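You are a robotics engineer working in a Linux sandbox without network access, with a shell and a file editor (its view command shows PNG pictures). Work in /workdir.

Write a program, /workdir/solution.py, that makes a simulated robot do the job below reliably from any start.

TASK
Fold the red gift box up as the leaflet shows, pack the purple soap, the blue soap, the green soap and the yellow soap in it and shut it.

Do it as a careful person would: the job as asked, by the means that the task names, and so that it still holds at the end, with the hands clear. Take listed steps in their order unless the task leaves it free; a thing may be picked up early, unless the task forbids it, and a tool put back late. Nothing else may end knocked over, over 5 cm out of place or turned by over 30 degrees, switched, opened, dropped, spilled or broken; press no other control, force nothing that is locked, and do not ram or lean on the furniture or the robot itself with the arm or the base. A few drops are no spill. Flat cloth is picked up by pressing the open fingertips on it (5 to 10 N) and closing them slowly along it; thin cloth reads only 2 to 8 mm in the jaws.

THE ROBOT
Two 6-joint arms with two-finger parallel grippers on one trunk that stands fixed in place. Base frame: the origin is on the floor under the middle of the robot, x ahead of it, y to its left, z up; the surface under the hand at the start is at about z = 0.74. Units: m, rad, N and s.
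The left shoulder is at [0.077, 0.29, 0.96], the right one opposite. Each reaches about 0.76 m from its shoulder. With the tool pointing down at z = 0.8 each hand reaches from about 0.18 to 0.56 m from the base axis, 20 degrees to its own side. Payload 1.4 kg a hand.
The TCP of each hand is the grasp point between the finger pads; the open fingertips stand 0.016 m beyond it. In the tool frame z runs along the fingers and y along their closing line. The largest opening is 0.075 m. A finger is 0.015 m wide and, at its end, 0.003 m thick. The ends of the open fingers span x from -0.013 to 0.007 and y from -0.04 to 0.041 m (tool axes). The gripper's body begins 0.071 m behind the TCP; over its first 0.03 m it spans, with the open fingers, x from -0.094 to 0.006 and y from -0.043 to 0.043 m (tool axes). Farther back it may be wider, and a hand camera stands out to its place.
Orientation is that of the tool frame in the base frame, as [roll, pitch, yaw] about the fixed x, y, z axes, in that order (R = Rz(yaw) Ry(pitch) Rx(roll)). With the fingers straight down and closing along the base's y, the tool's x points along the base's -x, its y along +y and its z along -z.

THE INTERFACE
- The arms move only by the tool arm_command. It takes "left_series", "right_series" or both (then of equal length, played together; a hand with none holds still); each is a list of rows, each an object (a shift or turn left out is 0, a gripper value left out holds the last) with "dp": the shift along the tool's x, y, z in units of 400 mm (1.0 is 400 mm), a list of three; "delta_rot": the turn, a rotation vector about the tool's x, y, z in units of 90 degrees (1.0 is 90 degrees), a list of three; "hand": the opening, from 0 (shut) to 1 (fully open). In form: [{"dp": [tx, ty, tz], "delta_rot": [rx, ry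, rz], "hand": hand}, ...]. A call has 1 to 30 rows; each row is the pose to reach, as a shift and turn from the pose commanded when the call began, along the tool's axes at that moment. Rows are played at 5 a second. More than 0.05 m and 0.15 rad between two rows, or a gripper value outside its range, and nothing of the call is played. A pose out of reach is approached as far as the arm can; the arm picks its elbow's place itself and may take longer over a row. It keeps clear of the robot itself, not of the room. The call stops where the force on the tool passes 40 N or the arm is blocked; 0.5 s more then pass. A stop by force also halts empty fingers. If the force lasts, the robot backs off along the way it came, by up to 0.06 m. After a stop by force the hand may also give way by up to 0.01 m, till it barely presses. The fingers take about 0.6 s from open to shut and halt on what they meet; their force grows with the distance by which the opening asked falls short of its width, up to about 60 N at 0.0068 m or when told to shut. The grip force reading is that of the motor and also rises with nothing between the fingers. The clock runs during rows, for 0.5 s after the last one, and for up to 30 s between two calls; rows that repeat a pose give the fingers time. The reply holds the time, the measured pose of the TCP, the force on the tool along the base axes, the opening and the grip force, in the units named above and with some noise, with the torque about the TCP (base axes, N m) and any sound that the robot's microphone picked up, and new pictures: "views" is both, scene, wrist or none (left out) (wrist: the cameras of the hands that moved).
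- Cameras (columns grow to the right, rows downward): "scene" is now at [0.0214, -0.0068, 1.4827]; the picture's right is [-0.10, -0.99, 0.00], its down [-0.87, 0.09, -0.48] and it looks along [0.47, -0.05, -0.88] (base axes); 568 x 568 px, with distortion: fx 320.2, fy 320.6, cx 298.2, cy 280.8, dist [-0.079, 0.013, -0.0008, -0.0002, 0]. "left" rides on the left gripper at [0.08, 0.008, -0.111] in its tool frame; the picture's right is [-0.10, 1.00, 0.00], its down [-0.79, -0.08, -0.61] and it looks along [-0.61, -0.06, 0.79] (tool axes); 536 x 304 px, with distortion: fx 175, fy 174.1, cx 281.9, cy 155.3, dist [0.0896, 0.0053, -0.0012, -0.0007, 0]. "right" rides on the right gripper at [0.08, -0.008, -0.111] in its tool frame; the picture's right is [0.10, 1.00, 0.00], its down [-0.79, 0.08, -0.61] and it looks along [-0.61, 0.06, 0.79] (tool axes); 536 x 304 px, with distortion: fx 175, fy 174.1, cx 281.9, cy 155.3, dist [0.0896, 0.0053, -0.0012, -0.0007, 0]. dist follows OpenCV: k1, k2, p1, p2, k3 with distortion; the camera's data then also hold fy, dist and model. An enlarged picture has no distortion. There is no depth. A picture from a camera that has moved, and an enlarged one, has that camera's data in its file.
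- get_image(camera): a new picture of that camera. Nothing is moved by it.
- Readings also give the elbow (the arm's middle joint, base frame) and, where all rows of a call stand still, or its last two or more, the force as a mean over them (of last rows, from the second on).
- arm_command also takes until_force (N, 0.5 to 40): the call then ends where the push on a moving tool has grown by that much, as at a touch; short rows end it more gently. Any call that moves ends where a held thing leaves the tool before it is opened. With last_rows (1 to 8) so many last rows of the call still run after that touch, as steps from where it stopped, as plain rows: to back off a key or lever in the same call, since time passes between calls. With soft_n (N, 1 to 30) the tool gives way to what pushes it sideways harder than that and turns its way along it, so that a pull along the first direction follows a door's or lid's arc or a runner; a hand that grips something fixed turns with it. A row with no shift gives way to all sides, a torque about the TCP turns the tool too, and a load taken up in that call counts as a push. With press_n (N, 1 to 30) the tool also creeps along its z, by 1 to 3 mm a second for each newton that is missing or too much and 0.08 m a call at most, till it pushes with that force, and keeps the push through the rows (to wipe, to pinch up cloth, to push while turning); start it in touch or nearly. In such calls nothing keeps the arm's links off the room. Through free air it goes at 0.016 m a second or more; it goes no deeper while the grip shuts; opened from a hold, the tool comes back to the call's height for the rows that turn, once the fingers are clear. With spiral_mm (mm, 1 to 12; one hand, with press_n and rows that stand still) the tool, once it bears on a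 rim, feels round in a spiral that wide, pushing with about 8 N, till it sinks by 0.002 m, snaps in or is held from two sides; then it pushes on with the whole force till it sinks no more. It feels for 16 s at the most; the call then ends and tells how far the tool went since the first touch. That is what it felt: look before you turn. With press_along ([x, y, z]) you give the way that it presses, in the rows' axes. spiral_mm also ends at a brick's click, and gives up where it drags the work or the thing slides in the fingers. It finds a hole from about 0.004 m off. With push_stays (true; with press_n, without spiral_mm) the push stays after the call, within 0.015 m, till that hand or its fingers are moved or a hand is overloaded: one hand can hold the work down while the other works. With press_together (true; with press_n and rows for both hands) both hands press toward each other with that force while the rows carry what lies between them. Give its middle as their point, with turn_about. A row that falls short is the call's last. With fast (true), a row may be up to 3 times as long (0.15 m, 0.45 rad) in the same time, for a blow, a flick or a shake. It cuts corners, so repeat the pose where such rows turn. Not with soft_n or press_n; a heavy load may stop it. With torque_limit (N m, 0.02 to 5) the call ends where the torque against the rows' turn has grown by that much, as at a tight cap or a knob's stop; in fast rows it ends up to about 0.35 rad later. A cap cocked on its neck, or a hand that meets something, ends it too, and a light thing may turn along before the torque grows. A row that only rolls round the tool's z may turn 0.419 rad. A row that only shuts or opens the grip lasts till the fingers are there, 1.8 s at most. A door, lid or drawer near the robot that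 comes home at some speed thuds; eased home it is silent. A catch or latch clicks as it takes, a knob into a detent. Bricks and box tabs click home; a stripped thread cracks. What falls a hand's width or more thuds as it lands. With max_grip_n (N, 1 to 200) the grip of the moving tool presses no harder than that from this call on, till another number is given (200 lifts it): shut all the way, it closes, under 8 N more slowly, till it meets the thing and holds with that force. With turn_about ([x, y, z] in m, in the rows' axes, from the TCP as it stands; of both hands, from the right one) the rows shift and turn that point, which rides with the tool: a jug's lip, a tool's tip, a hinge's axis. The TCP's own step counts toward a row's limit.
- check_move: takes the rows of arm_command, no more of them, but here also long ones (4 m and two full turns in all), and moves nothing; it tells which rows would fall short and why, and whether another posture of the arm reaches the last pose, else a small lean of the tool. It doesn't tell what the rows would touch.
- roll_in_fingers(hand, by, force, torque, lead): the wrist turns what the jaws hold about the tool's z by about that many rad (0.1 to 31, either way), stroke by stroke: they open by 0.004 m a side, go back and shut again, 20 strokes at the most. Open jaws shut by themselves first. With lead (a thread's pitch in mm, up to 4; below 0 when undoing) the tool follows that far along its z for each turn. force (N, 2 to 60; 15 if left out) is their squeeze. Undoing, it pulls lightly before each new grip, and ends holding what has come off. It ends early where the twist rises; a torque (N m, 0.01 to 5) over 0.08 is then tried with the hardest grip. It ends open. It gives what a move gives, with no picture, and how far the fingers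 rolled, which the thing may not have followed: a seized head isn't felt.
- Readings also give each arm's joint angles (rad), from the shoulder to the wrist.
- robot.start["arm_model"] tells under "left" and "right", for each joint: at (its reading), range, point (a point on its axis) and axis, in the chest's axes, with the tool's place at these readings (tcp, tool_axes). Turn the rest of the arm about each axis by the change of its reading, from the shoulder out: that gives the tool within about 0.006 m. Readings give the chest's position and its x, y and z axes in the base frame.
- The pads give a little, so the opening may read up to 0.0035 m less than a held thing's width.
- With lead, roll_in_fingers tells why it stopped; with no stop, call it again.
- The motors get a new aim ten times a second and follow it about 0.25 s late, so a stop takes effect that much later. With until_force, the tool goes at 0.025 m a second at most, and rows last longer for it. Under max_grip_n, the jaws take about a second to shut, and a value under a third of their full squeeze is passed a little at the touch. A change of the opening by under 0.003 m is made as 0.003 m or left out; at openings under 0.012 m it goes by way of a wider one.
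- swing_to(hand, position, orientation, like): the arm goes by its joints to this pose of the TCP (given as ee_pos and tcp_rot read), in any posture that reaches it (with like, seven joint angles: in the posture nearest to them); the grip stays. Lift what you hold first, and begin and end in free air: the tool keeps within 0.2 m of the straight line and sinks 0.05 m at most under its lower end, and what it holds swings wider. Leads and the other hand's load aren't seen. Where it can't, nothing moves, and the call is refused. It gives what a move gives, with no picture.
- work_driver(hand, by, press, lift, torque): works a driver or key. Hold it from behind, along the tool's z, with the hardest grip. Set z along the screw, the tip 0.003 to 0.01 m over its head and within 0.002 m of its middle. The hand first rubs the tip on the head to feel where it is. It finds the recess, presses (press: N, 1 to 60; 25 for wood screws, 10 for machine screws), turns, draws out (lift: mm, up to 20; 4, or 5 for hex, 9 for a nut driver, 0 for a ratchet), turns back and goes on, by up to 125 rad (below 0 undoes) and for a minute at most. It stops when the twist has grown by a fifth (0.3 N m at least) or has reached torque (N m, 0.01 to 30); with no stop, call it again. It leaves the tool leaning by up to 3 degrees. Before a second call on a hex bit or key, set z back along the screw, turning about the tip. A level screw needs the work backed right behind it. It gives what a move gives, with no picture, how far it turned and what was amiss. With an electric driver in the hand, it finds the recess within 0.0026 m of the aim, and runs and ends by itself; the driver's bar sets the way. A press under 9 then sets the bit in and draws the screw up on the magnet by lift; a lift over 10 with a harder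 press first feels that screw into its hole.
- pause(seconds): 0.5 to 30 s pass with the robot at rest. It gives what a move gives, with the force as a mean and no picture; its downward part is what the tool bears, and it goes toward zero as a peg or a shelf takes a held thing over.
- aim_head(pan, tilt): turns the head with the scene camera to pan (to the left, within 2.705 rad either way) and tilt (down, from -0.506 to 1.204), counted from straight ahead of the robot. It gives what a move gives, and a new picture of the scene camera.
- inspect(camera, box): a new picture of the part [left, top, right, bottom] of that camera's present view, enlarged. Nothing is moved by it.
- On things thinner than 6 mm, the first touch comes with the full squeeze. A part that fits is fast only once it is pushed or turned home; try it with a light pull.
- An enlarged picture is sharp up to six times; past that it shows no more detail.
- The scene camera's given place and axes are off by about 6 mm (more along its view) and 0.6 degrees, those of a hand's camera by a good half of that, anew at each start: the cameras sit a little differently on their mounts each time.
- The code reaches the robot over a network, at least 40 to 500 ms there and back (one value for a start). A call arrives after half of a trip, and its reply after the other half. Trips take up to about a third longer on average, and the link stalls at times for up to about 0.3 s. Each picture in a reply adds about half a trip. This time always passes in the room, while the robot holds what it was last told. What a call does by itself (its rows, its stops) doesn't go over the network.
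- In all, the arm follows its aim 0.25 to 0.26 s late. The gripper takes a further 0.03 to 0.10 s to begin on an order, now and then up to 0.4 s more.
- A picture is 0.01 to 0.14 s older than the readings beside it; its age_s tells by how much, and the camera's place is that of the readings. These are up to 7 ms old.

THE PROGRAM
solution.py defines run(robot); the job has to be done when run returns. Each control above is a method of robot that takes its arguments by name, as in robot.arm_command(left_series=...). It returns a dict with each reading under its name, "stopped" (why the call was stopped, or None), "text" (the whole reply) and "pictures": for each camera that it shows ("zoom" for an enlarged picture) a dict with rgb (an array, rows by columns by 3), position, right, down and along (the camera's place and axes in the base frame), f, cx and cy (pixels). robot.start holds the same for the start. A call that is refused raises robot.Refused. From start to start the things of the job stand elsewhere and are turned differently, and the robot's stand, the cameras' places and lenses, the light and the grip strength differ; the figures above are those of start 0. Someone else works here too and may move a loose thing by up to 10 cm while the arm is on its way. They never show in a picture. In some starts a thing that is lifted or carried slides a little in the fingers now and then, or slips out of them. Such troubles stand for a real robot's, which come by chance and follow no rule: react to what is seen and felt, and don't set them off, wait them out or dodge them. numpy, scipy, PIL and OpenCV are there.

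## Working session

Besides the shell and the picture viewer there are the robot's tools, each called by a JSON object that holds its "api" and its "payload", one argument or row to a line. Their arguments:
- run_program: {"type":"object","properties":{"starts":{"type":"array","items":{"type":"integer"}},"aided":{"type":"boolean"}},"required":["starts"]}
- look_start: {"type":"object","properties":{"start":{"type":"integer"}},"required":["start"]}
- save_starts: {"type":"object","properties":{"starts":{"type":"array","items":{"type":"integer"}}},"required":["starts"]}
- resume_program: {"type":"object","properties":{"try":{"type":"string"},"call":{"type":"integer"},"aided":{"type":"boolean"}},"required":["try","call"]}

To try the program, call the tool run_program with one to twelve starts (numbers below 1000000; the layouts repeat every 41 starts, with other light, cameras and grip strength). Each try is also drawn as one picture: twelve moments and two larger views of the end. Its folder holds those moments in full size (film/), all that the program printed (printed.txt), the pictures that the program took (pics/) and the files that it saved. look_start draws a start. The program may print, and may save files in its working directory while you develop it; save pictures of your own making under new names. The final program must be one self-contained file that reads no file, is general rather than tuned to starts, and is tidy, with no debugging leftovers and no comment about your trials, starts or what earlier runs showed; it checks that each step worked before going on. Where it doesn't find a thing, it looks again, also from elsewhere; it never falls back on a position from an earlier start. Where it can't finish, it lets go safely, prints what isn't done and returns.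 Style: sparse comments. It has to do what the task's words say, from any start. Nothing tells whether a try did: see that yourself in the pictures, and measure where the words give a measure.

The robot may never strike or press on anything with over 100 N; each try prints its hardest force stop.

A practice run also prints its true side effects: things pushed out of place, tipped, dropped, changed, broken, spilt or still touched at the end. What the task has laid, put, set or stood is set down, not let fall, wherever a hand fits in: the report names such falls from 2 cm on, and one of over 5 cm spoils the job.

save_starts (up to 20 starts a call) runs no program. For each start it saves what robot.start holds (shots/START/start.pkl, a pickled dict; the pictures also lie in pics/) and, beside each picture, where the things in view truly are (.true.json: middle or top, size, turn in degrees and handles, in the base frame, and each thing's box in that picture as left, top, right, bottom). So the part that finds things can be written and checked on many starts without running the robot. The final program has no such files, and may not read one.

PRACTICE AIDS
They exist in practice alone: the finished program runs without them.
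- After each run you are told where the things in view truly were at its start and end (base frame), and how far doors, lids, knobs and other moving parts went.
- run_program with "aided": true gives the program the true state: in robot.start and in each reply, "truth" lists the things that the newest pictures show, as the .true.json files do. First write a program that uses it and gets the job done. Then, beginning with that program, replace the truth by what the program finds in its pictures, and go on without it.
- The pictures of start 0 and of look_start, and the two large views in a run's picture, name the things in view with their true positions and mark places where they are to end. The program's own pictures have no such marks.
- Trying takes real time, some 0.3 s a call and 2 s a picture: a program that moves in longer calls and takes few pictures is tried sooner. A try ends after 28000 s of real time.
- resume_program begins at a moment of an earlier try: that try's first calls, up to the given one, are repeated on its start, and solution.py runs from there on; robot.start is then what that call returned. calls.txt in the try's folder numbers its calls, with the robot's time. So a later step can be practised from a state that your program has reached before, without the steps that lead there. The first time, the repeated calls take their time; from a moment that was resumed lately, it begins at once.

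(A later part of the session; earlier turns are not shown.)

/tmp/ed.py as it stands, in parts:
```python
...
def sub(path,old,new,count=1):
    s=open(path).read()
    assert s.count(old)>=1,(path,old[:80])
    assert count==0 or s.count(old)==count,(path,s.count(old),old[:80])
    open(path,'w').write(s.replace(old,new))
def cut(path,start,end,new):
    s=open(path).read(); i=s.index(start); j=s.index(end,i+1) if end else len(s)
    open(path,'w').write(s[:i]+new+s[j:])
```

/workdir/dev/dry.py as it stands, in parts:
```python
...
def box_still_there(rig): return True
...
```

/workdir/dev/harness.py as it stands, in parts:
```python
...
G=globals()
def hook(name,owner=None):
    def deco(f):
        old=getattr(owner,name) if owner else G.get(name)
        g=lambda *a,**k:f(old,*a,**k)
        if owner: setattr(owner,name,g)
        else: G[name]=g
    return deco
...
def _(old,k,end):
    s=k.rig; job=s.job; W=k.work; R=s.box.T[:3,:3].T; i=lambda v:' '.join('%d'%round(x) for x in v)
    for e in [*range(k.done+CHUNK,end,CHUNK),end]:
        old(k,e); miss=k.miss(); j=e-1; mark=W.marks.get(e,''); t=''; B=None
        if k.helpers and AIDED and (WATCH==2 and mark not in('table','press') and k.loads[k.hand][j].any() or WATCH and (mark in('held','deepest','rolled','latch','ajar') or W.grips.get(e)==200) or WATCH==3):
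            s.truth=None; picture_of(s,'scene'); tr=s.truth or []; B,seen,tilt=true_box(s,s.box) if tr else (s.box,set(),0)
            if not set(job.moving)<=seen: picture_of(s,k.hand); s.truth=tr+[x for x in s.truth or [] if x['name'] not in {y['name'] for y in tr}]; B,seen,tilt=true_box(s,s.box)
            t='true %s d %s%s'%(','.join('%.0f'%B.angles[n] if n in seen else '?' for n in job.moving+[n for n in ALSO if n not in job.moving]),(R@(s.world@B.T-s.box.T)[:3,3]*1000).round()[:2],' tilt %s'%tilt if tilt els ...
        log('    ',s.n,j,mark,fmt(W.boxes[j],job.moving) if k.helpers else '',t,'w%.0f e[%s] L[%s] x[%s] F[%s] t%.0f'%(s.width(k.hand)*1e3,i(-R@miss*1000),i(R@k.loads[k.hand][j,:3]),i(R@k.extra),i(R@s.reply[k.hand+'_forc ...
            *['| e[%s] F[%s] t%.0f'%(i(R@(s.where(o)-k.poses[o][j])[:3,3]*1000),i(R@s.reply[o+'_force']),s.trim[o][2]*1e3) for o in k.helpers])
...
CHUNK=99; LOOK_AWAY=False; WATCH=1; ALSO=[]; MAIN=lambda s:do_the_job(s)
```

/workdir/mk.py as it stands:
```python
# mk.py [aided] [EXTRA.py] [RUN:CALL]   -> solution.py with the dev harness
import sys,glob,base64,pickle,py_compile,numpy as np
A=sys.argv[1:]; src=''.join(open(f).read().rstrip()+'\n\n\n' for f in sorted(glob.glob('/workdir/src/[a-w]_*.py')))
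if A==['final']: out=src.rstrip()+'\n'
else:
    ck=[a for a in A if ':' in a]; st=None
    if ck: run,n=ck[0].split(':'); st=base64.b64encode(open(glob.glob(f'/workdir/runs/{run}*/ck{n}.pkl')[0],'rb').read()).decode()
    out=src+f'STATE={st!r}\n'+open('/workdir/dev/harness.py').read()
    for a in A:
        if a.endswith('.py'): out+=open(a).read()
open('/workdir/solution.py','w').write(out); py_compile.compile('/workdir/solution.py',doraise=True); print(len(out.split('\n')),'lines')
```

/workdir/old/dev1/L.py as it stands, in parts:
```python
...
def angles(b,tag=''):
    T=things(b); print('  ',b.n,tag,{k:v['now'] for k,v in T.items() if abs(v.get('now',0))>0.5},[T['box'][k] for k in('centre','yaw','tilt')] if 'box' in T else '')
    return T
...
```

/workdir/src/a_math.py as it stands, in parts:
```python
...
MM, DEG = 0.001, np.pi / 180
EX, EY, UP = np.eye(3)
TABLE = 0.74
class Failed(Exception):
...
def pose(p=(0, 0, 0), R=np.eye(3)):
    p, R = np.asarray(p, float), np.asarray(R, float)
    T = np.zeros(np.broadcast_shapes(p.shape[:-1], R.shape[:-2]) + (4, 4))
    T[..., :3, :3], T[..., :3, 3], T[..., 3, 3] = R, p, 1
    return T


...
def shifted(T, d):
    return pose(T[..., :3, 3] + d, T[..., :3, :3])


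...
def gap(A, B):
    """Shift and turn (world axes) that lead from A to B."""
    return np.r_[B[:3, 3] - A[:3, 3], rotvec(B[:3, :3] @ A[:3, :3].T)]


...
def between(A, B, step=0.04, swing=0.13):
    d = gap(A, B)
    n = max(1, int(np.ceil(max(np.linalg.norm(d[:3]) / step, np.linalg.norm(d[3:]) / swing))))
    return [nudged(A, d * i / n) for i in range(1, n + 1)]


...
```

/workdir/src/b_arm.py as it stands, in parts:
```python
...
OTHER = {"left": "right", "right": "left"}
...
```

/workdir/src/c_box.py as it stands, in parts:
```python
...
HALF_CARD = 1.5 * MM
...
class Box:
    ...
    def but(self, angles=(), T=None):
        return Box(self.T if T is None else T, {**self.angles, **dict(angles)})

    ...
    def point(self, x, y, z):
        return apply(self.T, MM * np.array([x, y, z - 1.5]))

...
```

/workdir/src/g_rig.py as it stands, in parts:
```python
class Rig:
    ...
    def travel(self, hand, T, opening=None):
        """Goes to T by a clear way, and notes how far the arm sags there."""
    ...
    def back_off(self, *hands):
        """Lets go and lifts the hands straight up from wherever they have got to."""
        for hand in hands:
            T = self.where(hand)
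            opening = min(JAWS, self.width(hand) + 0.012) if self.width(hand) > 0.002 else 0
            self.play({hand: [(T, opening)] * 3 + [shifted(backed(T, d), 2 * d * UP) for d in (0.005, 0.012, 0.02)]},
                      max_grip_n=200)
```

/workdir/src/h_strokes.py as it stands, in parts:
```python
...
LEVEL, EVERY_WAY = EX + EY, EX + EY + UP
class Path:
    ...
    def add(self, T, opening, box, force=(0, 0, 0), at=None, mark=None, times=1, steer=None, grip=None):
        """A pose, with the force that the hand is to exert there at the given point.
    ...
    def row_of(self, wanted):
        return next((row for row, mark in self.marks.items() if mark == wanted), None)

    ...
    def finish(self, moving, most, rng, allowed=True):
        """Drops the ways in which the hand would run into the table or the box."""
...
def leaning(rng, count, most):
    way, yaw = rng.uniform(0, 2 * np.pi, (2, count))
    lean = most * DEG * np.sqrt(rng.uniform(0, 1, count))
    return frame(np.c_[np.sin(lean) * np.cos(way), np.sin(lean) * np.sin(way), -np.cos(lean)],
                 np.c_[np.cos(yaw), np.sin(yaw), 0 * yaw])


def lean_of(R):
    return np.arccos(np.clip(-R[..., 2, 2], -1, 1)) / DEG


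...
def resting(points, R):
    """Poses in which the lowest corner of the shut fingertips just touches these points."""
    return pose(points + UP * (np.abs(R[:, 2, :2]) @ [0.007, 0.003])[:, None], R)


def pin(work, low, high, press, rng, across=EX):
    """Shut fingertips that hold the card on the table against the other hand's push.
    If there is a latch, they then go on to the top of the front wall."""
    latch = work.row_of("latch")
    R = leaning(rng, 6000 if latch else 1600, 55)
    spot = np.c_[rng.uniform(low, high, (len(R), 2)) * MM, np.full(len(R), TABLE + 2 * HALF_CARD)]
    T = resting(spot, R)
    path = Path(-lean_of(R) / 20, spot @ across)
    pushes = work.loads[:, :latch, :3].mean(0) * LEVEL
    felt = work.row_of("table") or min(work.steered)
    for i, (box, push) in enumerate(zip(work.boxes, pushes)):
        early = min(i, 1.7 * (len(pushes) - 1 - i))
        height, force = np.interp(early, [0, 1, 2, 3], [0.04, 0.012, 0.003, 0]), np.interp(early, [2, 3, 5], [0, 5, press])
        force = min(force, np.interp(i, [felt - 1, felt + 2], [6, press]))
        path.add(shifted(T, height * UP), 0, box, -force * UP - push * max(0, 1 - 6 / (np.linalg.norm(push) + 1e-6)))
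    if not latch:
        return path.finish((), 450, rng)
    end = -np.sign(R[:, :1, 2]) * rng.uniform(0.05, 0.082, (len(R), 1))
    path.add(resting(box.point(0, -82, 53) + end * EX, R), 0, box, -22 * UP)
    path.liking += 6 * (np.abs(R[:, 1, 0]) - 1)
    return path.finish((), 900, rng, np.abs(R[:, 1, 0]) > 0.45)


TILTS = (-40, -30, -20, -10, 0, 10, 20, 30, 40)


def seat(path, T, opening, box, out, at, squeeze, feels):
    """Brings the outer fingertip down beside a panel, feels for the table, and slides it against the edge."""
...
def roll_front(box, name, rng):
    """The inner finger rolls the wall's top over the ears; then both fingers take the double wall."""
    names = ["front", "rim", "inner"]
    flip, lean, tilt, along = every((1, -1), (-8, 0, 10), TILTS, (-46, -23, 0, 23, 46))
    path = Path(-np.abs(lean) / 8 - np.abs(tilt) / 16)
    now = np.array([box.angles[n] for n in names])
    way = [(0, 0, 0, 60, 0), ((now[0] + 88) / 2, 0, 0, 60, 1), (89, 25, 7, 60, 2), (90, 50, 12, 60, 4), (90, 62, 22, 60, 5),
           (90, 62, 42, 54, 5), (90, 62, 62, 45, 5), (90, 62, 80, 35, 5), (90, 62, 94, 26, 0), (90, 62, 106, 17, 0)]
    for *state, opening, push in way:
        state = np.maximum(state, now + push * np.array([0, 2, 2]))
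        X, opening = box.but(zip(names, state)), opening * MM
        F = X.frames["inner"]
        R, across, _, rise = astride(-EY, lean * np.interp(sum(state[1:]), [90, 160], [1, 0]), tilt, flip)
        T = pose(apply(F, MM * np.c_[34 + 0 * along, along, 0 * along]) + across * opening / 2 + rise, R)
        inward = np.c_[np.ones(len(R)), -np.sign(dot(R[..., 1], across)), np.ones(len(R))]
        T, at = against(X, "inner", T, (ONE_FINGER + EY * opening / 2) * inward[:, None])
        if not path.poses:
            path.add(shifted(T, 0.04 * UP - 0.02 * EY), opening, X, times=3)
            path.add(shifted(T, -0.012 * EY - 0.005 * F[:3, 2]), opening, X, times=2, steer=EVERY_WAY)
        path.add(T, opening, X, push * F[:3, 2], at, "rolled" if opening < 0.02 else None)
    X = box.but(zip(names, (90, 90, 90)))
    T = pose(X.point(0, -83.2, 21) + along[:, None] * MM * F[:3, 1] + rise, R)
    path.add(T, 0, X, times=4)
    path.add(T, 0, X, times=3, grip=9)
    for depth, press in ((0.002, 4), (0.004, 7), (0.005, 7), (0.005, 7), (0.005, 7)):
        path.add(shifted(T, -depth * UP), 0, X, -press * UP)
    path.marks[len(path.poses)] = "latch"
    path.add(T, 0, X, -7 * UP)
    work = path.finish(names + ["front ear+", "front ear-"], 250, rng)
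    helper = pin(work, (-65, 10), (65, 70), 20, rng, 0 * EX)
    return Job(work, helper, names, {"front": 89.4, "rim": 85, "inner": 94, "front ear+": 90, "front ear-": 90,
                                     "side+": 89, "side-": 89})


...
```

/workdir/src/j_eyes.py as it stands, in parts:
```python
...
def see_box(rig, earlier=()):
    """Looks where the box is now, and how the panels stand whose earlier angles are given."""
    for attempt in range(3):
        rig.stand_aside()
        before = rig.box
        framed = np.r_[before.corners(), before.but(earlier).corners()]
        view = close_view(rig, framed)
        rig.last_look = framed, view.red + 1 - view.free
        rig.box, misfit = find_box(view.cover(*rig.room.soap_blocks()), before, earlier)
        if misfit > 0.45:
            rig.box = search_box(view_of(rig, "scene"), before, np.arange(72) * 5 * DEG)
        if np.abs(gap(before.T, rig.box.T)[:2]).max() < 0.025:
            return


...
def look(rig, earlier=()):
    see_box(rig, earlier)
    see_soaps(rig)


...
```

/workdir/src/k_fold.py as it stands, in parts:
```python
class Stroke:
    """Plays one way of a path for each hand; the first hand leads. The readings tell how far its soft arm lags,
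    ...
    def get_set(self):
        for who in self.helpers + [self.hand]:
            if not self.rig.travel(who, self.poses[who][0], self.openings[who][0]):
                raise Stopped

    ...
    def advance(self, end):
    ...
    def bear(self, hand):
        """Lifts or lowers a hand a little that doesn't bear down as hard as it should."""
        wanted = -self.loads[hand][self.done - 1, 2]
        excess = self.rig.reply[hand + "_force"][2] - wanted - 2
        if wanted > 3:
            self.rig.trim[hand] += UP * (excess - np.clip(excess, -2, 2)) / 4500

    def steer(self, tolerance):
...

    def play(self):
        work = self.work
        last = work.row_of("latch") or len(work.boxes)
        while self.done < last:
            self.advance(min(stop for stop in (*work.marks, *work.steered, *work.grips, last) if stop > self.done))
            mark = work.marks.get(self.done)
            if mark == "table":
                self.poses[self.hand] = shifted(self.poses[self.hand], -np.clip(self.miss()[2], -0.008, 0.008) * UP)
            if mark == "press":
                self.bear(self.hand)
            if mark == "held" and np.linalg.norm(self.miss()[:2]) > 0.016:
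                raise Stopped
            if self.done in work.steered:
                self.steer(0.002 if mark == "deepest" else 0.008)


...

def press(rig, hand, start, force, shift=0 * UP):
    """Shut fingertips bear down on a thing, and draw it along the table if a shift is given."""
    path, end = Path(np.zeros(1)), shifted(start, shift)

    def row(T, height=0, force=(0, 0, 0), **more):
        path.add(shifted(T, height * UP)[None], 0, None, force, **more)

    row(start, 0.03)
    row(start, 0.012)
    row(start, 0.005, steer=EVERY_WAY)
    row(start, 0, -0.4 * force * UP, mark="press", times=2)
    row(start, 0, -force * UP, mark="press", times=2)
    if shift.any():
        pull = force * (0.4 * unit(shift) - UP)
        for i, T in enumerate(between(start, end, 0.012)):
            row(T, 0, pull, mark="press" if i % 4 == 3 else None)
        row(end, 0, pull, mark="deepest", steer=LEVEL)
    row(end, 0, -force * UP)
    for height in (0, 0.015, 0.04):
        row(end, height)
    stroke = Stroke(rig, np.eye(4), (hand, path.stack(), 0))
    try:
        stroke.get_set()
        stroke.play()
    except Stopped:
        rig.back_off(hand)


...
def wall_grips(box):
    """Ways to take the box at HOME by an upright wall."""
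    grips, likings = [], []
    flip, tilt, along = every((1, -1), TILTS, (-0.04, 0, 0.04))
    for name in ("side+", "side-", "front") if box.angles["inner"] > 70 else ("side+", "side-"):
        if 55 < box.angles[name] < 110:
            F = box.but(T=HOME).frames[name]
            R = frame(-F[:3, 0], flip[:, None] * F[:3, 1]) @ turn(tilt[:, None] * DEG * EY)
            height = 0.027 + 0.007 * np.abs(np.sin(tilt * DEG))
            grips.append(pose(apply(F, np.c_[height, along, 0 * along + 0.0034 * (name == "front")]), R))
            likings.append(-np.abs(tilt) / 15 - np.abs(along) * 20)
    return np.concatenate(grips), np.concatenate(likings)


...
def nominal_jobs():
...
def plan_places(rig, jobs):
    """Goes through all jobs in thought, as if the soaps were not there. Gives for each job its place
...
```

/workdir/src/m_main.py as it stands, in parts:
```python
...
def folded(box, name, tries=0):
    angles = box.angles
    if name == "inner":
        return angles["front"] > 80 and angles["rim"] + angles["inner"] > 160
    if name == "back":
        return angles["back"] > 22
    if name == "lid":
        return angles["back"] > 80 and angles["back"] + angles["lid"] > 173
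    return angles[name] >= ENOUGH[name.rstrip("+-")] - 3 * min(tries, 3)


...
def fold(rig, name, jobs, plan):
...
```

```bash
cd /workdir && python - <<'E'
import sys; sys.path.insert(0,'dev')
from ed import *
P='src/h_strokes.py'
cut(P,'def pin(','TILTS =','''def pin(work, low, high, press, rng, across=EX):
    """Shut fingertips that hold the card on the table against the other hand's push.
    At a latch, they go to the top of the front wall in between."""
    latch, count = work.row_of("latch"), len(work.boxes)
    R = leaning(rng, 8000 if latch else 1600, 55)
    spot = np.c_[rng.uniform(low, high, (len(R), 2)) * MM, np.full(len(R), TABLE + 2 * HALF_CARD)]
    T = resting(spot, R)
    path = Path(-lean_of(R) / 20, spot @ across)
    felt = work.row_of("table") or min(work.steered)
    for i, (box, push) in enumerate(zip(work.boxes, work.loads[..., :3].mean(0) * LEVEL)):
        if i == latch:
            end = -np.sign(R[:, :1, 2]) * rng.uniform(0.05, 0.082, (len(R), 1))
            path.add(resting(box.point(0, -82, 51.5) + end * EX, R), 0, box, -22 * UP)
            continue
        first, last = (0, count) if not latch else (0, latch) if i < latch else (latch + 1, count)
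        early = min(i - first, 1.7 * (last - 1 - i))
        height, force = np.interp(early, [0, 1, 2, 3], [0.04, 0.012, 0.003, 0]), np.interp(early, [2, 3, 5], [0, 5, press])
        force = min(force, np.interp(i, [felt - 1, felt + 2], [6, press]))
        path.add(shifted(T, height * UP), 0, box, -force * UP - push * max(0, 1 - 6 / (np.linalg.norm(push) + 1e-6)))
    if not latch:
        return path.finish((), 450, rng)
    crosswise, slope = np.abs(R[:, 1, 0]), -R[:, 2, 0] * np.sign(R[:, 1, 0])
    path.liking += 6 * (crosswise - 1) - 8 * np.abs(slope)
    return path.finish((), 900, rng, (crosswise > 0.45) & (-0.2 < slope) & (slope < 0.4))


''')
cut(P,'''           (90, 62, 42, 54, 5), (90, 62, 62, 45, 5)''','''    for *state, opening, push in way:''','''           (90, 62, 42, 54, 5), (90, 62, 62, 45, 5), (90, 62, 80, 35, 5)]
''')
sub(P,'''        path.add(T, opening, X, push * F[:3, 2], at, "rolled" if opening < 0.02 else None)''','''        path.add(T, opening, X, push * F[:3, 2], at)''')
cut(P,'''    T = pose(X.point(0, -83.2, 21)''','''    work = path.finish(names + ["front ear+"''','''    for opening, height in ((27, 17), (20, 14), (13, 15), (0, 16), (0, 17)):
        T = pose(X.point(0, max(opening, 9.6) / 2 - 88, height) + along[:, None] * MM * F[:3, 1] + rise, R)
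        path.add(T, opening * MM, X, mark="squeezed", times=2)
    path.add(T, 0, X, times=3, grip=9)
    for depth in (0.002, 0.004, 0.005, 0.005, 0.005):
        path.add(shifted(T, -depth * UP), 0, X, -7 * UP)
    path.marks[len(path.poses)] = "latch"
    path.add(shifted(T, -0.003 * UP), 0, X, -4 * UP, times=6)
    path.add(T, 0.034, X, times=3, grip=200)
    for height in (0.02, 0.045, 0.065, 0.065, 0.065):
        path.add(shifted(T, height * UP), 0.034, X)
''')
P='src/k_fold.py'
cut(P,'    def play(self):','def press(','''    def latch(self):
        """While the leading hand holds the double wall, the other bears down on its top till the tabs click home."""
        rig, helper = self.rig, self.helpers[0]
        for across in (0, -0.004, 0.003):
            press(rig, helper, shifted(self.poses[helper][self.done], across * rig.box.T[:3, 1]), 23)
            if rig.clicks:
                break
        self.done += 1
        rig.travel(helper, self.poses[helper][self.done])

    def play(self):
        work, last = self.work, len(self.work.boxes)
        while self.done < last:
            self.advance(min(stop for stop in (*work.marks, *work.steered, *work.grips, last) if stop > self.done))
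            mark, miss = work.marks.get(self.done), self.miss()
            if (mark == "held" and np.linalg.norm(miss[:2]) > 0.016) or (mark == "press" and miss[2] > 0.011):
                raise Stopped
            if mark == "table":
                self.poses[self.hand] = shifted(self.poses[self.hand], -np.clip(miss[2], -0.008, 0.008) * UP)
            if mark == "press":
                self.bear(self.hand)
            if mark == "latch":
                self.latch()
            if self.done in work.steered:
                self.steer(0.002 if mark == "deepest" else 0.008)


def perform(rig, job, hand, way, helpers_way):
    """Plays a job with both hands, unless the box has moved by the time they are ready."""
    stroke = Stroke(rig, rig.box.place, (hand, job.work, way), (OTHER[hand], job.helper, helpers_way))
    rig.clicks = 0
    try:
        stroke.get_set()
        if box_still_there(rig):
            stroke.play()
            rig.box = rig.box.but(job.after)
    except Stopped:
        rig.back_off(hand, OTHER[hand])


''')
sub(P,'''("side+", "side-", "front") if box.angles["inner"] > 70 else ("side+", "side-"):''','''("side+", "side-", "front") if folded(box, "inner") else ("side+", "side-"):''')
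sub('src/m_main.py','''angles["front"] > 80 and angles["rim"] + angles["inner"] > 160''','''angles["front"] > 80 and angles["rim"] + angles["inner"] > 165''')
sub('src/j_eyes.py','''        if np.abs(gap(before.T, rig.box.T)[:2]).max() < 0.025:
            return
''','''        elif np.abs(gap(before.T, rig.box.T)[:2]).max() < 0.025:
            return
    if misfit > 0.45:
        raise Failed("the box is not to be seen as it should stand")
''')
sub('dev/harness.py',"('held','deepest','rolled','latch','ajar')","('held','deepest','squeezed','latch','ajar')")
E
cat > dev/x_front.py <<'E'
WATCH=1
@hook('perform')
def _(old,s,job,h,a,b):
    roll='side+' in job.after and 'rim' in job.after
    G.update(CHUNK=2 if 'rim' in job.after and not roll else 99,WATCH=2 if 'rim' in job.after and not roll else 1,ALSO=['front ear+','front ear-'] if roll else []); old(s,job,h,a,b); G['CHUNK']=99
def MAIN(s):
    look(s); jobs=nominal_jobs(); plan=plan_places(s,jobs)
    for name in ('front','inner'): fold(s,name,jobs,plan)
E
export OMP_NUM_THREADS=1 OPENBLAS_NUM_THREADS=1; cat dev/dry.py | head -60 | cut -c1-220; python dev/dry.py 26 2>&1 | tail -5
```

```text
# kinematic dry run of the whole program: python dev/dry.py STARTS...
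exec(open('/workdir/dev/fake.py').read())
import time,traceback
short=lambda n:n.replace('front ear','fe').replace('back ear','be')
class Bot:
    class Refused(Exception): pass
    def __init__(s,n): s.start=start(n); s.r={k:v for k,v in s.start.items() if k!='pictures'}; s.rows=0; s.calls=0
    def arm_command(s,**k):
        r=dict(s.r,stopped=None,text="click" if k.get("max_grip_n")==200 else "",heard=""); s.calls+=1
        for h in SIDE:
            S=k.get(h+'_series')
            if not S: continue
            assert 1<=len(S)<=30
            T0=pose(r[h+'_ee_pos'],Rotation.from_euler('xyz',r[h+'_tcp_rot']).as_matrix()); last=T0
            for row in S:
                T=T0@pose(np.array(row['dp'])*0.4,turn(np.array(row['delta_rot'])*np.pi/2)); d=gap(last,T); last=T
                assert np.linalg.norm(d[:3])<=0.05 and np.linalg.norm(d[3:])<=0.15,d
                if leeway(joints(h,T@TIP))<-4: OUT.append('REACH!')
            r[h+'_ee_pos']=T[:3,3]; r[h+'_tcp_rot']=Rotation.from_matrix(T[:3,:3]).as_euler('xyz'); w=S[-1]['hand']*JAWS; r[h+'_opening']=0.044 if abs(w-SHUT_ON_SOAP)<1e-6 and CARRY else w
        s.rows+=len(k.get('left_series') or k['right_series']); s.r=r; return r
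CARRY=False; OUT=[]
def survey(rig):
    f=fake(N); rig.room=f.room; rig.box=f.box; rig.scene=view_of(rig,"scene",rig.robot.start["pictures"]["scene"]); rig.stand_aside()
def calibrate(rig,hand): pass
def see_box(rig,names=()): rig.stand_aside()
def see_soaps(rig): pass
def box_still_there(rig): return True
def soap_offset(rig,name,hand): return np.eye(4)
def edge_xy(rig,p): return '%.0f,%.0f'%tuple((apply(inv(rig.room.edge),p)[:2]-[0,apply(inv(rig.room.edge),LAY[N%41]['T'][:3,3])[1]])*1e3)
def wrap_(name,f):
    old=globals()[name]
    def g(*a,**k):
        global CARRY
        OUT.append(f(*a,**k)); CARRY=name=='carry'; return old(*a,**k)
    globals()[name]=g
wrap_('perform',lambda rig,job,h,a,b:short(list(job.after)[0])+h[0].upper())
wrap_('tow_box',lambda rig,g:'tow[%s]'%edge_xy(rig,g[:3,3])); wrap_('drag_blank',lambda rig,g:'drag[%s]'%edge_xy(rig,g[:3,3]))
wrap_('carry',lambda rig,n,h,f,w,l,g:'%s%d%s(%s;%.0f/%.0f/%.0f)'%('PACK' if in_tray(rig.box,g) else 'park',n,h[0].upper(),'' if in_tray(rig.box,g) else edge_xy(rig,g[:3,3]),lean_of(f),lean_of(l),np.arccos(min(1,g[2,2]))/
wrap_('press',lambda rig,h,T,f,s=0:'prs%d,%.1f'%(lean_of(T),abs(T[:3,0]@rig.box.T[:3,1])) if f>20 else '')
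wrap_('draw_nearer',lambda rig,n:'draw%d'%n)
Stroke.miss=lambda k:np.zeros(3); Stroke.bear=lambda k,h:0; Rig.where=lambda s,h:s.aim(h)
JOBS=nominal_jobs(); nominal_jobs=lambda:JOBS
_mk={}
for _n,_f in list(MAKERS.items()): MAKERS[_n]=lambda box,name,rng:JOBS[name] if name!='front' or box.angles['rim']>9 else raise_front(box,name,rng)
if __name__=='__main__':
  for N in map(int,sys.argv[1:]):
    OUT.clear(); t=time.time(); b=Bot(N); rig=Rig(b)
    try: do_the_job(rig); OUT.append('OK')
    except Failed as e: OUT.append('FAILED '+str(e))
    print(N,' '.join(OUT),'| rows %d calls %d %.0fs'%(b.rows,b.calls,time.time()-t),flush=True)
    pickle.dump((rig.room,rig.box.T,rig.box.angles),open(f'/tmp/dry{N}.pkl','wb'))
26 side-L tow[145,0] side+L fe+L park3L(295,357;7/7/0) tow[145,0] fe-L tow[145,45] frontL tow[220,-270] frontL prs10,0.9 be+R be-R tow[220,-90] wing+L wing-R flapR backR PACK1L(;0/0/0) PACK0L(;7/7/0) PACK3L(;21/32/15) PACK2L(;7/14/12) backR OK | rows 2182 calls 280 95s
```

```bash
cd /workdir && sed -i "s/^for _n,_f in list(MAKERS.items()).*/for _n in list(MAKERS): MAKERS[_n]=lambda box,name,rng:JOBS[name]/" dev/dry.py && python mk.py dev/x_front.py 075_start1:200
```

```text
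2463 lines
```

{"api": "resume_program", "payload": {
  "try": "075_start1",
  "call": 200,
  "aided": true
}}

```text
start 1: the program ran to its end; ended at 790 s after 215 calls; force stops 4, the hardest at 51 N; side effects: none; picture: runs/076_start1/film.png
truly, at the start (base frame, m): red gift box middle [0.352, -0.116, 0.741], turned 126.0 degrees; soap middle [0.656, 0.167, 0.75], turned -65.0 degrees; red gift box inside top [0.35, -0.117, 0.743], turned 126.0 degrees; soap middle [0.594, -0.001, 0.75], turned 103.0 degrees; soap middle [0.475, 0.075, 0.75], turned 126.0 degrees; soap middle [0.55, 0.132, 0.75], turned 176.0 degrees; red gift box left side middle [0.42, -0.209, 0.741], turned to 0.0 degrees (shut 90.0, open 0.0); red gift box back wall middle [0.262, -0.181, 0.741], turned to -0.0 degrees (shut 90.0, open 0.0); red gift box left back ear middle [0.331, -0.274, 0.741], turned to 0.0 degrees (shut 90.0, open 0.0); gift box leaflet middle [0.478, -0.348, 0.875], turned -135.0 degrees; red gift box right front ear middle [0.374, 0.044, 0.741], turned to -0.0 degrees (shut 90.0, open 0.0); red gift box front wall middle [0.441, -0.05, 0.741], turned to -0.0 degrees (shut 90.0, open 0.0); red gift box left front ear middle [0.511, -0.143, 0.741], turned to -0.0 degrees (shut 90.0, open 0.0); red gift box right side middle [0.283, -0.023, 0.741], turned to 0.0 degrees (shut 90.0, open 0.0); red gift box right back ear middle [0.194, -0.088, 0.741], turned to 0.0 degrees (shut 90.0, open 0.0); red gift box wall top middle [0.463, -0.034, 0.741], turned to -0.0 degrees (shut 90.0, open 0.0)
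truly, at the end (base frame, m): red gift box middle [0.394, -0.032, 0.741], turned 135.0 degrees; soap middle [0.656, 0.167, 0.75], turned -65.0 degrees; red gift box inside top [0.393, -0.033, 0.743], turned 135.0 degrees; soap middle [0.594, -0.001, 0.75], turned 103.0 degrees; soap middle [0.554, 0.265, 0.75], turned 180.0 degrees; soap middle [0.662, 0.263, 0.75], turned 179.0 degrees; gift box leaflet middle [0.478, -0.348, 0.875], turned -135.0 degrees; red gift box left lid wing middle [0.315, -0.262, 0.742], turned to 0.1 degrees (shut 90.0, open 0.0); red gift box lid flap middle [0.171, -0.258, 0.741], turned to 0.0 degrees (shut 90.0, open 0.0); red gift box lid middle [0.242, -0.186, 0.742], turned to -0.1 degrees (shut 90.0, open 0.0); red gift box left back ear middle [0.395, -0.182, 0.765], turned to -33.0 degrees (shut 90.0, open 0.0); red gift box back wall middle [0.316, -0.111, 0.742], turned to 0.1 degrees (shut 90.0, open 0.0); red gift box right lid wing middle [0.165, -0.114, 0.742], turned to 0.1 degrees (shut 90.0, open 0.0); red gift box right back ear middle [0.247, -0.04, 0.765], turned to -14.4 degrees (shut 90.0, open 0.0); red gift box right side middle [0.328, 0.033, 0.766], turned to 88.9 degrees (shut 90.0, open 0.0); red gift box left side middle [0.459, -0.096, 0.766], turned to 88.9 degrees (shut 90.0, open 0.0)
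truly, parts that move: red gift box left side turns from 90 (shut) to 0 (open) degrees: 0 at the start, 0 to 158.2 on the way, 88.9 at the end; red gift box back wall turns from 90 (shut) to 0 (open) degrees: -0 at the start, -0.2 to 0.8 on the way, 0.1 at the end; red gift box left back ear turns from 90 (shut) to 0 (open) degrees: 0 at the start, -66.1 to 0.4 on the way, -33 at the end; red gift box right front ear turns from 90 (shut) to 0 (open) degrees: -0 at the start, -24.8 to 149.7 on the way, 89.6 at the end; red gift box front wall turns from 90 (shut) to 0 (open) degrees: -0 at the start, -0.2 to 90.6 on the way, 89.5 at the end; red gift box left front ear turns from 90 (shut) to 0 (open) degrees: -0 at the start, -66.2 to 140.8 on the way, 89.6 at the end; red gift box right side turns from 90 (shut) to 0 (open) degrees: 0 at the start, 0 to 147.7 on the way, 88.9 at the end; red gift box right back ear turns from 90 (shut) to 0 (open) degrees: 0 at the start, -31.9 to 0.3 on the way, -14.4 at the end
VIS[be+-32/-15] tow VIS[be+-32/-15] frontL=38,21,3 VIS[be+-32/-14] pkL(6) tow VIS[be+-28/-14] frontL !302:slip prs !314:stop prs prs=52,50,64 VIS[be+-28/-14] frontL !346:stop=51,51,65 VIS[be+-26/-14] frontL !360:stop=45,50,64 frontL !373:stop=49,48,63 frontL prs !403:click, click=91,85,93 DONE | n=415 clock=784 t=1032
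```

```bash
cd /workdir && cut -c1-215 runs/076_start1/log.txt | grep -v "^## VIS" | sed -n 6,125p
```

```text
CK 209 before front t=634 clock=447
  job front left z [-0.34  0.04 -0.94] x [ 0.9  0.  -0.3] p [   0. -152.] | pin [-8. 68.] [ 0.31 -0.73 -0.62] from 0,0,0
     213 2  0,0,0  w67 e[0 2 0] L[0 0 0] x[0 0 0] F[0 -1 1] t-1 | e[1 1 0] F[0 1 1] t-0
     214 4  0,0,0  w67 e[-1 0 0] L[0 0 0] x[0 0 0] F[-1 0 2] t-1 | e[0 2 0] F[1 0 6] t-0
     215 6 table 0,0,0  w67 e[2 -2 2] L[0 0 -4] x[0 0 0] F[1 0 15] t-1 | e[0 2 0] F[1 0 7] t-0
     216 8 table 0,0,0  w67 e[1 -1 1] L[0 0 -13] x[0 0 0] F[-1 0 20] t-1 | e[0 2 0] F[1 -1 14] t-1
     218 10  0,0,0 true 0,-0,-0 d [-0.  0.] w68 e[4 3 0] L[0 8 -4] x[0 0 0] F[-1 -9 5] t-1 | e[1 2 0] F[1 2 22] t-1
     220 12  0,0,0 true 0,-0,-0 d [-0.  0.] w68 e[4 2 0] L[0 8 -7] x[0 0 0] F[3 -6 11] t-1 | e[2 1 0] F[-2 4 23] t-1
     221 13 press 0,0,0  w68 e[3 2 0] L[0 8 -11] x[0 0 0] F[0 -6 15] t-1 | e[2 1 0] F[-2 4 22] t-1
     222 14 press 0,0,0  w67 e[4 1 -1] L[0 8 -20] x[0 0 0] F[0 -2 27] t-1 | e[1 1 0] F[-2 5 22] t-1
     224 16  0,0,0 true -0,0,-0 d [-0.  0.] w63 e[4 0 -1] L[0 8 -20] x[0 0 0] F[0 -8 27] t-1 | e[2 1 0] F[-1 4 22] t-1
     226 18  0,0,0 true -0,0,-0 d [-0.  0.] w63 e[3 0 -1] L[0 8 -20] x[0 0 0] F[0 -7 27] t-1 | e[2 1 0] F[-1 5 22] t-1
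     228 20  0,0,0 true -0,0,-0 d [-0.  0.] w63 e[3 0 -1] L[0 8 -20] x[0 0 0] F[0 -8 27] t-1 | e[2 1 0] F[0 5 22] t-1
     230 22  0,0,0 true -0,0,-0 d [-0.  0.] w63 e[3 0 -1] L[0 8 -20] x[0 0 0] F[0 -8 27] t-1 | e[2 1 0] F[-1 4 23] t-1
     231 24 press 0,0,0  w63 e[3 0 -1] L[0 8 -20] x[0 0 0] F[0 -7 27] t-1 | e[2 1 0] F[0 4 23] t-1
     233 26  0,2,1 true -0,1,0 d [-0.  0.] w63 e[2 0 -1] L[0 8 -18] x[0 0 0] F[-2 -9 21] t0 | e[2 1 0] F[-1 5 23] t-1
     234 28 press 0,7,5  w63 e[3 1 -1] L[0 8 -16] x[0 0 0] F[1 -8 17] t0 | e[2 1 0] F[-1 4 23] t-0
     236 30  0,13,9 true -0,10,10 d [-0.  0.] w61 e[4 0 0] L[0 8 -15] x[0 0 0] F[1 -9 17] t0 | e[2 1 0] F[-2 5 23] t-0
     237 32 press 0,18,14  w60 e[5 0 0] L[0 8 -15] x[0 0 0] F[2 -9 18] t0 | e[2 1 0] F[-1 4 22] t-0
     239 34  0,24,18 true -0,19,16 d [-0.  0.] w50 e[6 -7 -1] L[0 8 -15] x[0 0 0] F[2 -10 14] t0 | e[2 1 0] F[-2 5 22] t-0
     241 36  0,30,22 true -0,23,18 d [-0.  0.] w50 e[7 -8 -1] L[0 8 -15] x[0 0 0] F[1 -12 14] t0 | e[2 2 0] F[-1 4 23] t-0
     242 38  0,30,22  w74 e[0 -4 -3] L[0 0 0] x[0 0 0] F[-2 1 -1] t0 | e[1 1 0] F[-2 2 22] t-0
     243 40  0,7,4  w50 e[2 -1 -1] L[0 0 0] x[0 0 0] F[-3 0 -1] t0 | e[1 1 0] F[-2 1 23] t-0
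     244 42  0,7,4  w50 e[1 0 0] L[0 0 0] x[0 0 0] F[-1 0 -1] t0 | e[1 1 0] F[-1 1 21] t-0
     245 44 table 0,7,4  w50 e[6 -2 -1] L[0 0 -5] x[0 0 0] F[3 -2 9] t-0 | e[1 1 0] F[-2 1 20] t-0
     247 46  0,7,4 true -0,6,3 d [-0.  0.] w51 e[7 -8 -1] L[0 6 -4] x[0 0 0] F[5 -12 18] t-0 | e[2 1 0] F[-2 3 19] t-0
     249 48  0,7,4 true -0,6,3 d [-0.  0.] w51 e[7 2 0] L[0 7 -2] x[0 0 0] F[1 -7 6] t-0 | e[1 1 0] F[1 1 21] t-0
     251 50  1,7,5 true -0,6,3 d [-0.  0.] w51 e[7 2 -3] L[0 6 -1] x[0 0 0] F[0 -6 -1] t-0 | e[1 1 0] F[0 2 25] t0
     253 52  4,9,7 true 0,11,7 d [-0.  0.] w51 e[7 2 -2] L[0 6 -1] x[0 0 0] F[-2 -4 -2] t-0 | e[1 2 0] F[-1 -1 19] t0
     255 54 held 12,17,12 true 8,18,13 d [-0.  0.] w46 e[6 1 -3] L[0 6 -1] x[0 0 0] F[0 -5 0] t-0 | e[2 2 0] F[0 1 22] t0
     257 55  18,23,14 true 17,21,15 d [-0.  0.] w40 e[5 0 0] L[0 4 -1] x[2 -1 5] F[-1 -3 -1] t-0 | e[2 2 0] F[-1 -1 18] t-0
     259 56  27,29,13 true 26,22,16 d [-0.  0.] w35 e[5 -1 0] L[0 3 0] x[0 -1 4] F[1 -3 -1] t-0 | e[2 1 0] F[0 1 23] t0
     261 57  42,32,12 true 47,20,14 d [-0.  0.] w30 e[0 4 2] L[0 4 -1] x[-1 0 1] F[2 -4 1] t-0 | e[2 1 0] F[-1 1 22] t0
     263 58  57,33,11 true 61,18,12 d [-0.  0.] w30 e[-2 1 1] L[0 3 -2] x[-1 -1 -1] F[5 -4 1] t-0 | e[3 2 -1] F[-2 -2 21] t0
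     265 59  72,33,10 true 77,17,11 d [-0.  0.] w30 e[-3 0 0] L[0 3 -2] x[-1 -1 -1] F[3 -4 2] t-0 | e[3 2 -1] F[-1 -2 20] t0
     267 60 deepest 84,32,10 true 89,17,11 d [-0.  0.] w30 e[-3 1 -1] L[0 2 -3] x[-1 -1 0] F[4 -4 2] t-0 | e[2 1 0] F[-1 -1 20] t0
     268 62  72,33,10  w30 e[-1 -3 -1] L[0 0 0] x[0 0 0] F[-4 1 -1] t-0 | e[2 2 0] F[-1 2 22] t0
     269 64  42,32,12  w30 e[2 -1 -1] L[0 0 0] x[0 0 0] F[1 0 0] t-0 | e[2 1 0] F[0 3 22] t0
     270 66  42,32,12  w30 e[0 -1 -2] L[0 0 0] x[0 0 0] F[-3 1 -1] t-0 | e[2 2 -1] F[2 0 6] t-0
     271 68  42,32,12  w30 e[0 -1 -2] L[0 0 0] x[0 0 0] F[0 1 -1] t-0 | e[3 0 -2] F[-1 0 -3] t-0
  box 274 101,127,22 moved [-0.  1.] -0.4 err [-0. -1.] -0.6 [0.02]  front 38 rim 21 inner 3/6 side+ 79/80 fe+ 78 be+ -32/-14 side- 82/81 fe- 77 be- -34/-34
CK 277 carry t=762 clock=532
  carry yellow left 139,485,-138 -> 120,659,-135 leans 35 35 tip 0
     offset [-2.  6.] 1
## pkL(6)
     off [ 2. -5.  0.] -1
CK 287 tow_box t=781 clock=556
   tow_box 101,127,22 -> 145,263,0
  box 292 144,262,0 moved [1. 1.] 0.2 err [ 1. -0.] -0.2 [0.02]  front 36 rim 17 inner 3/6 side+ 80 fe+ 80/78 be+ -28/-14 side- 82 fe- 77 be- -34/-33
CK 292 before front t=795 clock=573
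  job front left z [-0.34  0.   -0.94] x [ 0.9  0.  -0.3] p [ 46. -78.] | pin [28. 37.] [ 0.25 -0.4  -0.88] from 36,17,3
     296 4  36,17,3  w60 e[1 -2 -4] L[0 0 0] x[0 0 0] F[3 1 0] t-4 | e[-1 4 0] F[0 3 10] t-0
     297 4  36,17,3  w60 e[1 -1 -3] L[0 0 0] x[0 0 0] F[-2 -2 0] t-0 | e[-1 4 0] F[-1 2 9] t-0
     299 14 squeezed 90,90,90 true 90,50,99,91,91 d [1. 0.] w26 e[-5 2 10] L[0 0 0] x[0 0 0] F[4 1 10] t2 | e[0 5 -1] F[-2 2 26] t0
     301 16 squeezed 90,90,90 true 89,51,112,90,90 d [1. 0.] w18 e[-6 1 7] L[0 0 0] x[0 0 0] F[2 0 4] t2 | e[0 5 -1] F[-2 2 25] t1
  ! 302 stopped in row 2 (left hand): the held thing left the tool; the commanded pose is now the measured one
     304 18 squeezed 90,90,90 true 90,53,120,90,90 d [1. 0.] w12 e[-6 0 4] L[0 0 0] x[0 0 0] F[3 2 4] t2 | e[2 6 -1] F[1 -1 24] t1
     306 20 squeezed 90,90,90 true 91,57,122,90,90 d [1. 0.] w8 e[-5 0 3] L[0 0 0] x[0 0 0] F[-2 1 1] t2 | e[2 6 -1] F[0 0 24] t1
     308 22 squeezed 90,90,90 true 91,57,122,90,90 d [1. 0.] w8 e[-5 0 2] L[0 0 0] x[0 0 0] F[-5 0 -1] t2 | e[2 6 -1] F[-1 0 23] t1
     310 30 latch 90,90,90 true 90,60,119,90,90 d [1. 0.] w9 e[-7 1 6] L[0 0 -7] x[0 0 0] F[0 1 14] t2 | e[1 4 -4] F[0 0 -1] t1
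  press right [-72. -82.  52.] z [ 0.25 -0.4  -0.88] x [ 0.71  0.7  -0.11]
     312 2    w0 e[-1 3 0] L[0 0 0] x[0 0 0] F[-2 -6 0] t6
     313 4 press   w0 e[-2 7 -3] L[0 0 -9] x[0 0 0] F[1 2 11] t6
  ! 314 stopped in row 2 (right hand): the force on the tool passed its limit at 40 N (the readings are from after the stop); the commanded pose is now the measured one
     true 90,66,113
  press right [-72. -86.  52.] z [ 0.25 -0.4  -0.88] x [ 0.71  0.7  -0.11]
     318 2    w0 e[-5 2 2] L[0 0 0] x[0 0 0] F[1 1 1] t3
     319 2    w0 e[0 0 0] L[0 0 0] x[0 0 0] F[0 3 1] t2
     320 4 press   w0 e[-1 2 3] L[0 0 -9] x[0 0 0] F[-2 0 14] t2
     321 6 press   w0 e[1 5 -4] L[0 0 -23] x[0 0 0] F[0 2 27] t2
     322 10    w0 e[4 -2 -1] L[0 0 0] x[0 0 0] F[-1 -1 -2] t2
     true 90,73,107
  press right [-72. -79.  52.] z [ 0.25 -0.4  -0.88] x [ 0.71  0.7  -0.11]
     325 2    w0 e[-3 -1 3] L[0 0 0] x[0 0 0] F[0 0 0] t4
     326 2    w0 e[0 2 -2] L[0 0 0] x[0 0 0] F[-1 -2 0] t1
     327 4 press   w0 e[-6 14 -13] L[0 0 -9] x[0 0 0] F[-2 -4 3] t3
     true 90,73,107
     332 36  90,90,90 true 90,72,108,90,90 d [-2. -1.] tilt 1 w9 e[-11 0 6] L[0 0 -4] x[0 0 0] F[-1 -1 -4] t2 | e[-6 4 0] F[-1 0 19] t4
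     333 44  90,90,90  w34 e[-11 0 13] L[0 0 0] x[0 0 0] F[1 0 -1] t2 | e[2 3 1] F[-1 0 -3] t4
  box 336 147,264,0 moved [-2. -1.] 0.1 err [ 0. -0.] -0.1 [0.06]  front 52 rim 50 inner 64 side+ 87/87 fe+ 90/85 be+ -28/-14 side- 85 fe- 83 be- -34/-33
CK 339 before front t=883 clock=641
  job front left z [-0.34  0.   -0.94] x [ 0.9  0.  -0.3] p [ 46. -78.] | pin [-13.  59.] [ 0.29 -0.38 -0.88] from 52,50,64
     343 4  52,50,64  w60 e[-14 -6 4] L[0 0 0] x[0 0 0] F[0 0 1] t-12 | e[-6 4 -1] F[2 2 5] t5
     344 4  52,50,64  w60 e[-5 -1 -3] L[0 0 0] x[0 0 0] F[-4 -1 0] t-15 | e[-7 4 -1] F[0 2 4] t4
     345 4  52,50,64  w60 e[-1 1 -1] L[0 0 0] x[0 0 0] F[-2 -1 0] t-12 | e[-6 4 -1] F[0 -1 6] t4
  ! 346 stopped in row 6 (left hand): the force on the tool passed its limit at 47 N (the readings are from after the stop); the commanded pose is now the measured one
  box 351 147,263,1 moved [0. 1.] 0.2 err [-0. -1.] 0.1 [0.07]  front 51 rim 51 inner 65 side+ 87/87 fe+ 91/85 be+ -26/-14 side- 85 fe- 82 be- -34/-33
CK 354 before front t=911 clock=671
  job front left z [-0.5   0.04 -0.87] x [ 0.9  0.  -0.5] p [ 46. -78.] | pin [-1. 55.] [ 0.22 -0.32 -0.92] from 51,51,65
     358 4  51,51,65  w60 e[4 1 1] L[0 0 0] x[0 0 0] F[1 0 1] t1 | e[-3 10 -2] F[0 1 10] t4
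     359 4  51,51,65  w60 e[1 2 -2] L[0 0 0] x[0 0 0] F[3 0 0] t0 | e[-3 9 -2] F[0 2 9] t4
  ! 360 stopped in row 10 (left hand): the force on the tool passed its limit at 51 N (the readings are from after the stop); the commanded pose is now the measured one
  box 365 147,263,0 moved [-0.  0.] -0.2 err [ 1. -1.] -0.1 [0.06]  front 45 rim 50 inner 64 side+ 86/87 fe+ 93/85 be+ -22/-14 side- 86 fe- 81 be- -34/-33
CK 368 before front t=940 clock=700
  job front left z [-0.34  0.   -0.94] x [ 0.9  0.  -0.3] p [ 23. -78.] | pin [22. 40.] [ 0.23 -0.38 -0.9 ] from 45,50,64
     372 4  45,50,64  w60 e[2 1 0] L[0 0 0] x[0 0 0] F[-2 -1 0] t4 | e[-2 8 -1] F[-2 0 9] t6
  ! 373 stopped in row 10 (left hand): the force on the tool passed its limit at 45 N (the readings are from after the stop); the commanded pose is now the measured one
  box 378 147,262,0 moved [0. 1.] 0.1 err [ 1. -0.] -0.1 [0.02]  front 49 rim 48 inner 63 side+ 87/87 fe+ 92/85 be+ -16/-14 side- 85 fe- 79 be- -34/-33
CK 381 before front t=967 clock=728
  job front left z [-0.5  -0.03 -0.87] x [ 0.9 -0.  -0.5] p [ 23. -78.] | pin [-27.  64.] [ 0.21 -0.36 -0.91] from 49,48,63
     385 4  49,48,63  w60 e[4 2 1] L[0 0 0] x[0 0 0] F[0 0 1] t12 | e[-3 8 -1] F[-1 -1 11] t1
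     386 4  49,48,63  w60 e[1 1 -1] L[0 0 0] x[0 0 0] F[2 0 0] t11 | e[-3 8 -1] F[-1 0 11] t1
     388 14 squeezed 90,90,90 true 89,49,106,90,90 d [1. 0.] w25 e[0 1 3] L[0 0 0] x[0 0 0] F[4 0 2] t12 | e[-2 9 -2] F[-3 -1 27] t2
     390 16 squeezed 90,90,90 true 89,54,109,90,90 d [1. 0.] w20 e[0 1 2] L[0 0 0] x[0 0 0] F[-1 -1 2] t12 | e[-2 9 -2] F[-1 -1 26] t2
     392 18 squeezed 90,90,90 true 90,58,118,90,90 d [ 1. -1.] w11 e[-1 1 2] L[0 0 0] x[0 0 0] F[-4 0 0] t12 | e[-2 9 -2] F[-2 -1 25] t2
     394 20 squeezed 90,90,90 true 91,59,120,90,90 d [ 1. -1.] w8 e[-1 2 1] L[0 0 0] x[0 0 0] F[1 0 0] t12 | e[-2 9 -2] F[-1 0 24] t3
     396 22 squeezed 90,90,90 true 91,59,120,90,90 d [ 1. -1.] w8 e[-1 1 0] L[0 0 0] x[0 0 0] F[1 0 -1] t12 | e[-2 9 -2] F[-2 0 26] t3
     398 30 latch 90,90,90 true 90,60,119,90,90 d [ 1. -1.] w9 e[-1 2 5] L[0 0 -7] x[0 0 0] F[0 0 12] t12 | e[-2 5 1] F[0 0 0] t3
  press right [-70. -82.  53.] z [ 0.21 -0.36 -0.91] x [ 0.54  0.82 -0.2 ]
     400 2    w0 e[-2 6 2] L[0 0 0] x[0 0 0] F[1 0 1] t8
     401 2    w0 e[-1 1 -1] L[0 0 0] x[0 0 0] F[2 6 0] t7
     402 4 press   w0 e[-2 3 0] L[0 0 -9] x[0 0 0] F[-1 0 13] t7
  ! 403 heard: click, click
     403 6 press   w0 e[0 6 -5] L[0 0 -23] x[0 0 0] F[-2 -2 26] t7
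     404 10    w0 e[2 0 -5] L[0 0 0] x[0 0 0] F[-1 -1 -2] t7
     true 90,82,99
     408 36  90,90,90 true 90,82,99,90,90 d [2. 0.] w9 e[0 2 0] L[0 0 -4] x[0 0 0] F[-4 -1 3] t12 | e[-6 12 -1] F[-1 -2 12] t5
     409 44  90,90,90  w34 e[0 2 -3] L[0 0 0] x[0 0 0] F[-1 0 -1] t12 | e[-3 9 -1] F[-1 0 -1] t5
  box 412 146,262,0 moved [1. 0.] 0.1 err [ 1. -1.] 0.0 [0.02]  front 91 rim 85 inner 93 side+ 89/89 fe+ 90/90 be+ -15/-14 side- 90 fe- 90 be- -34/-33
## DONE
```

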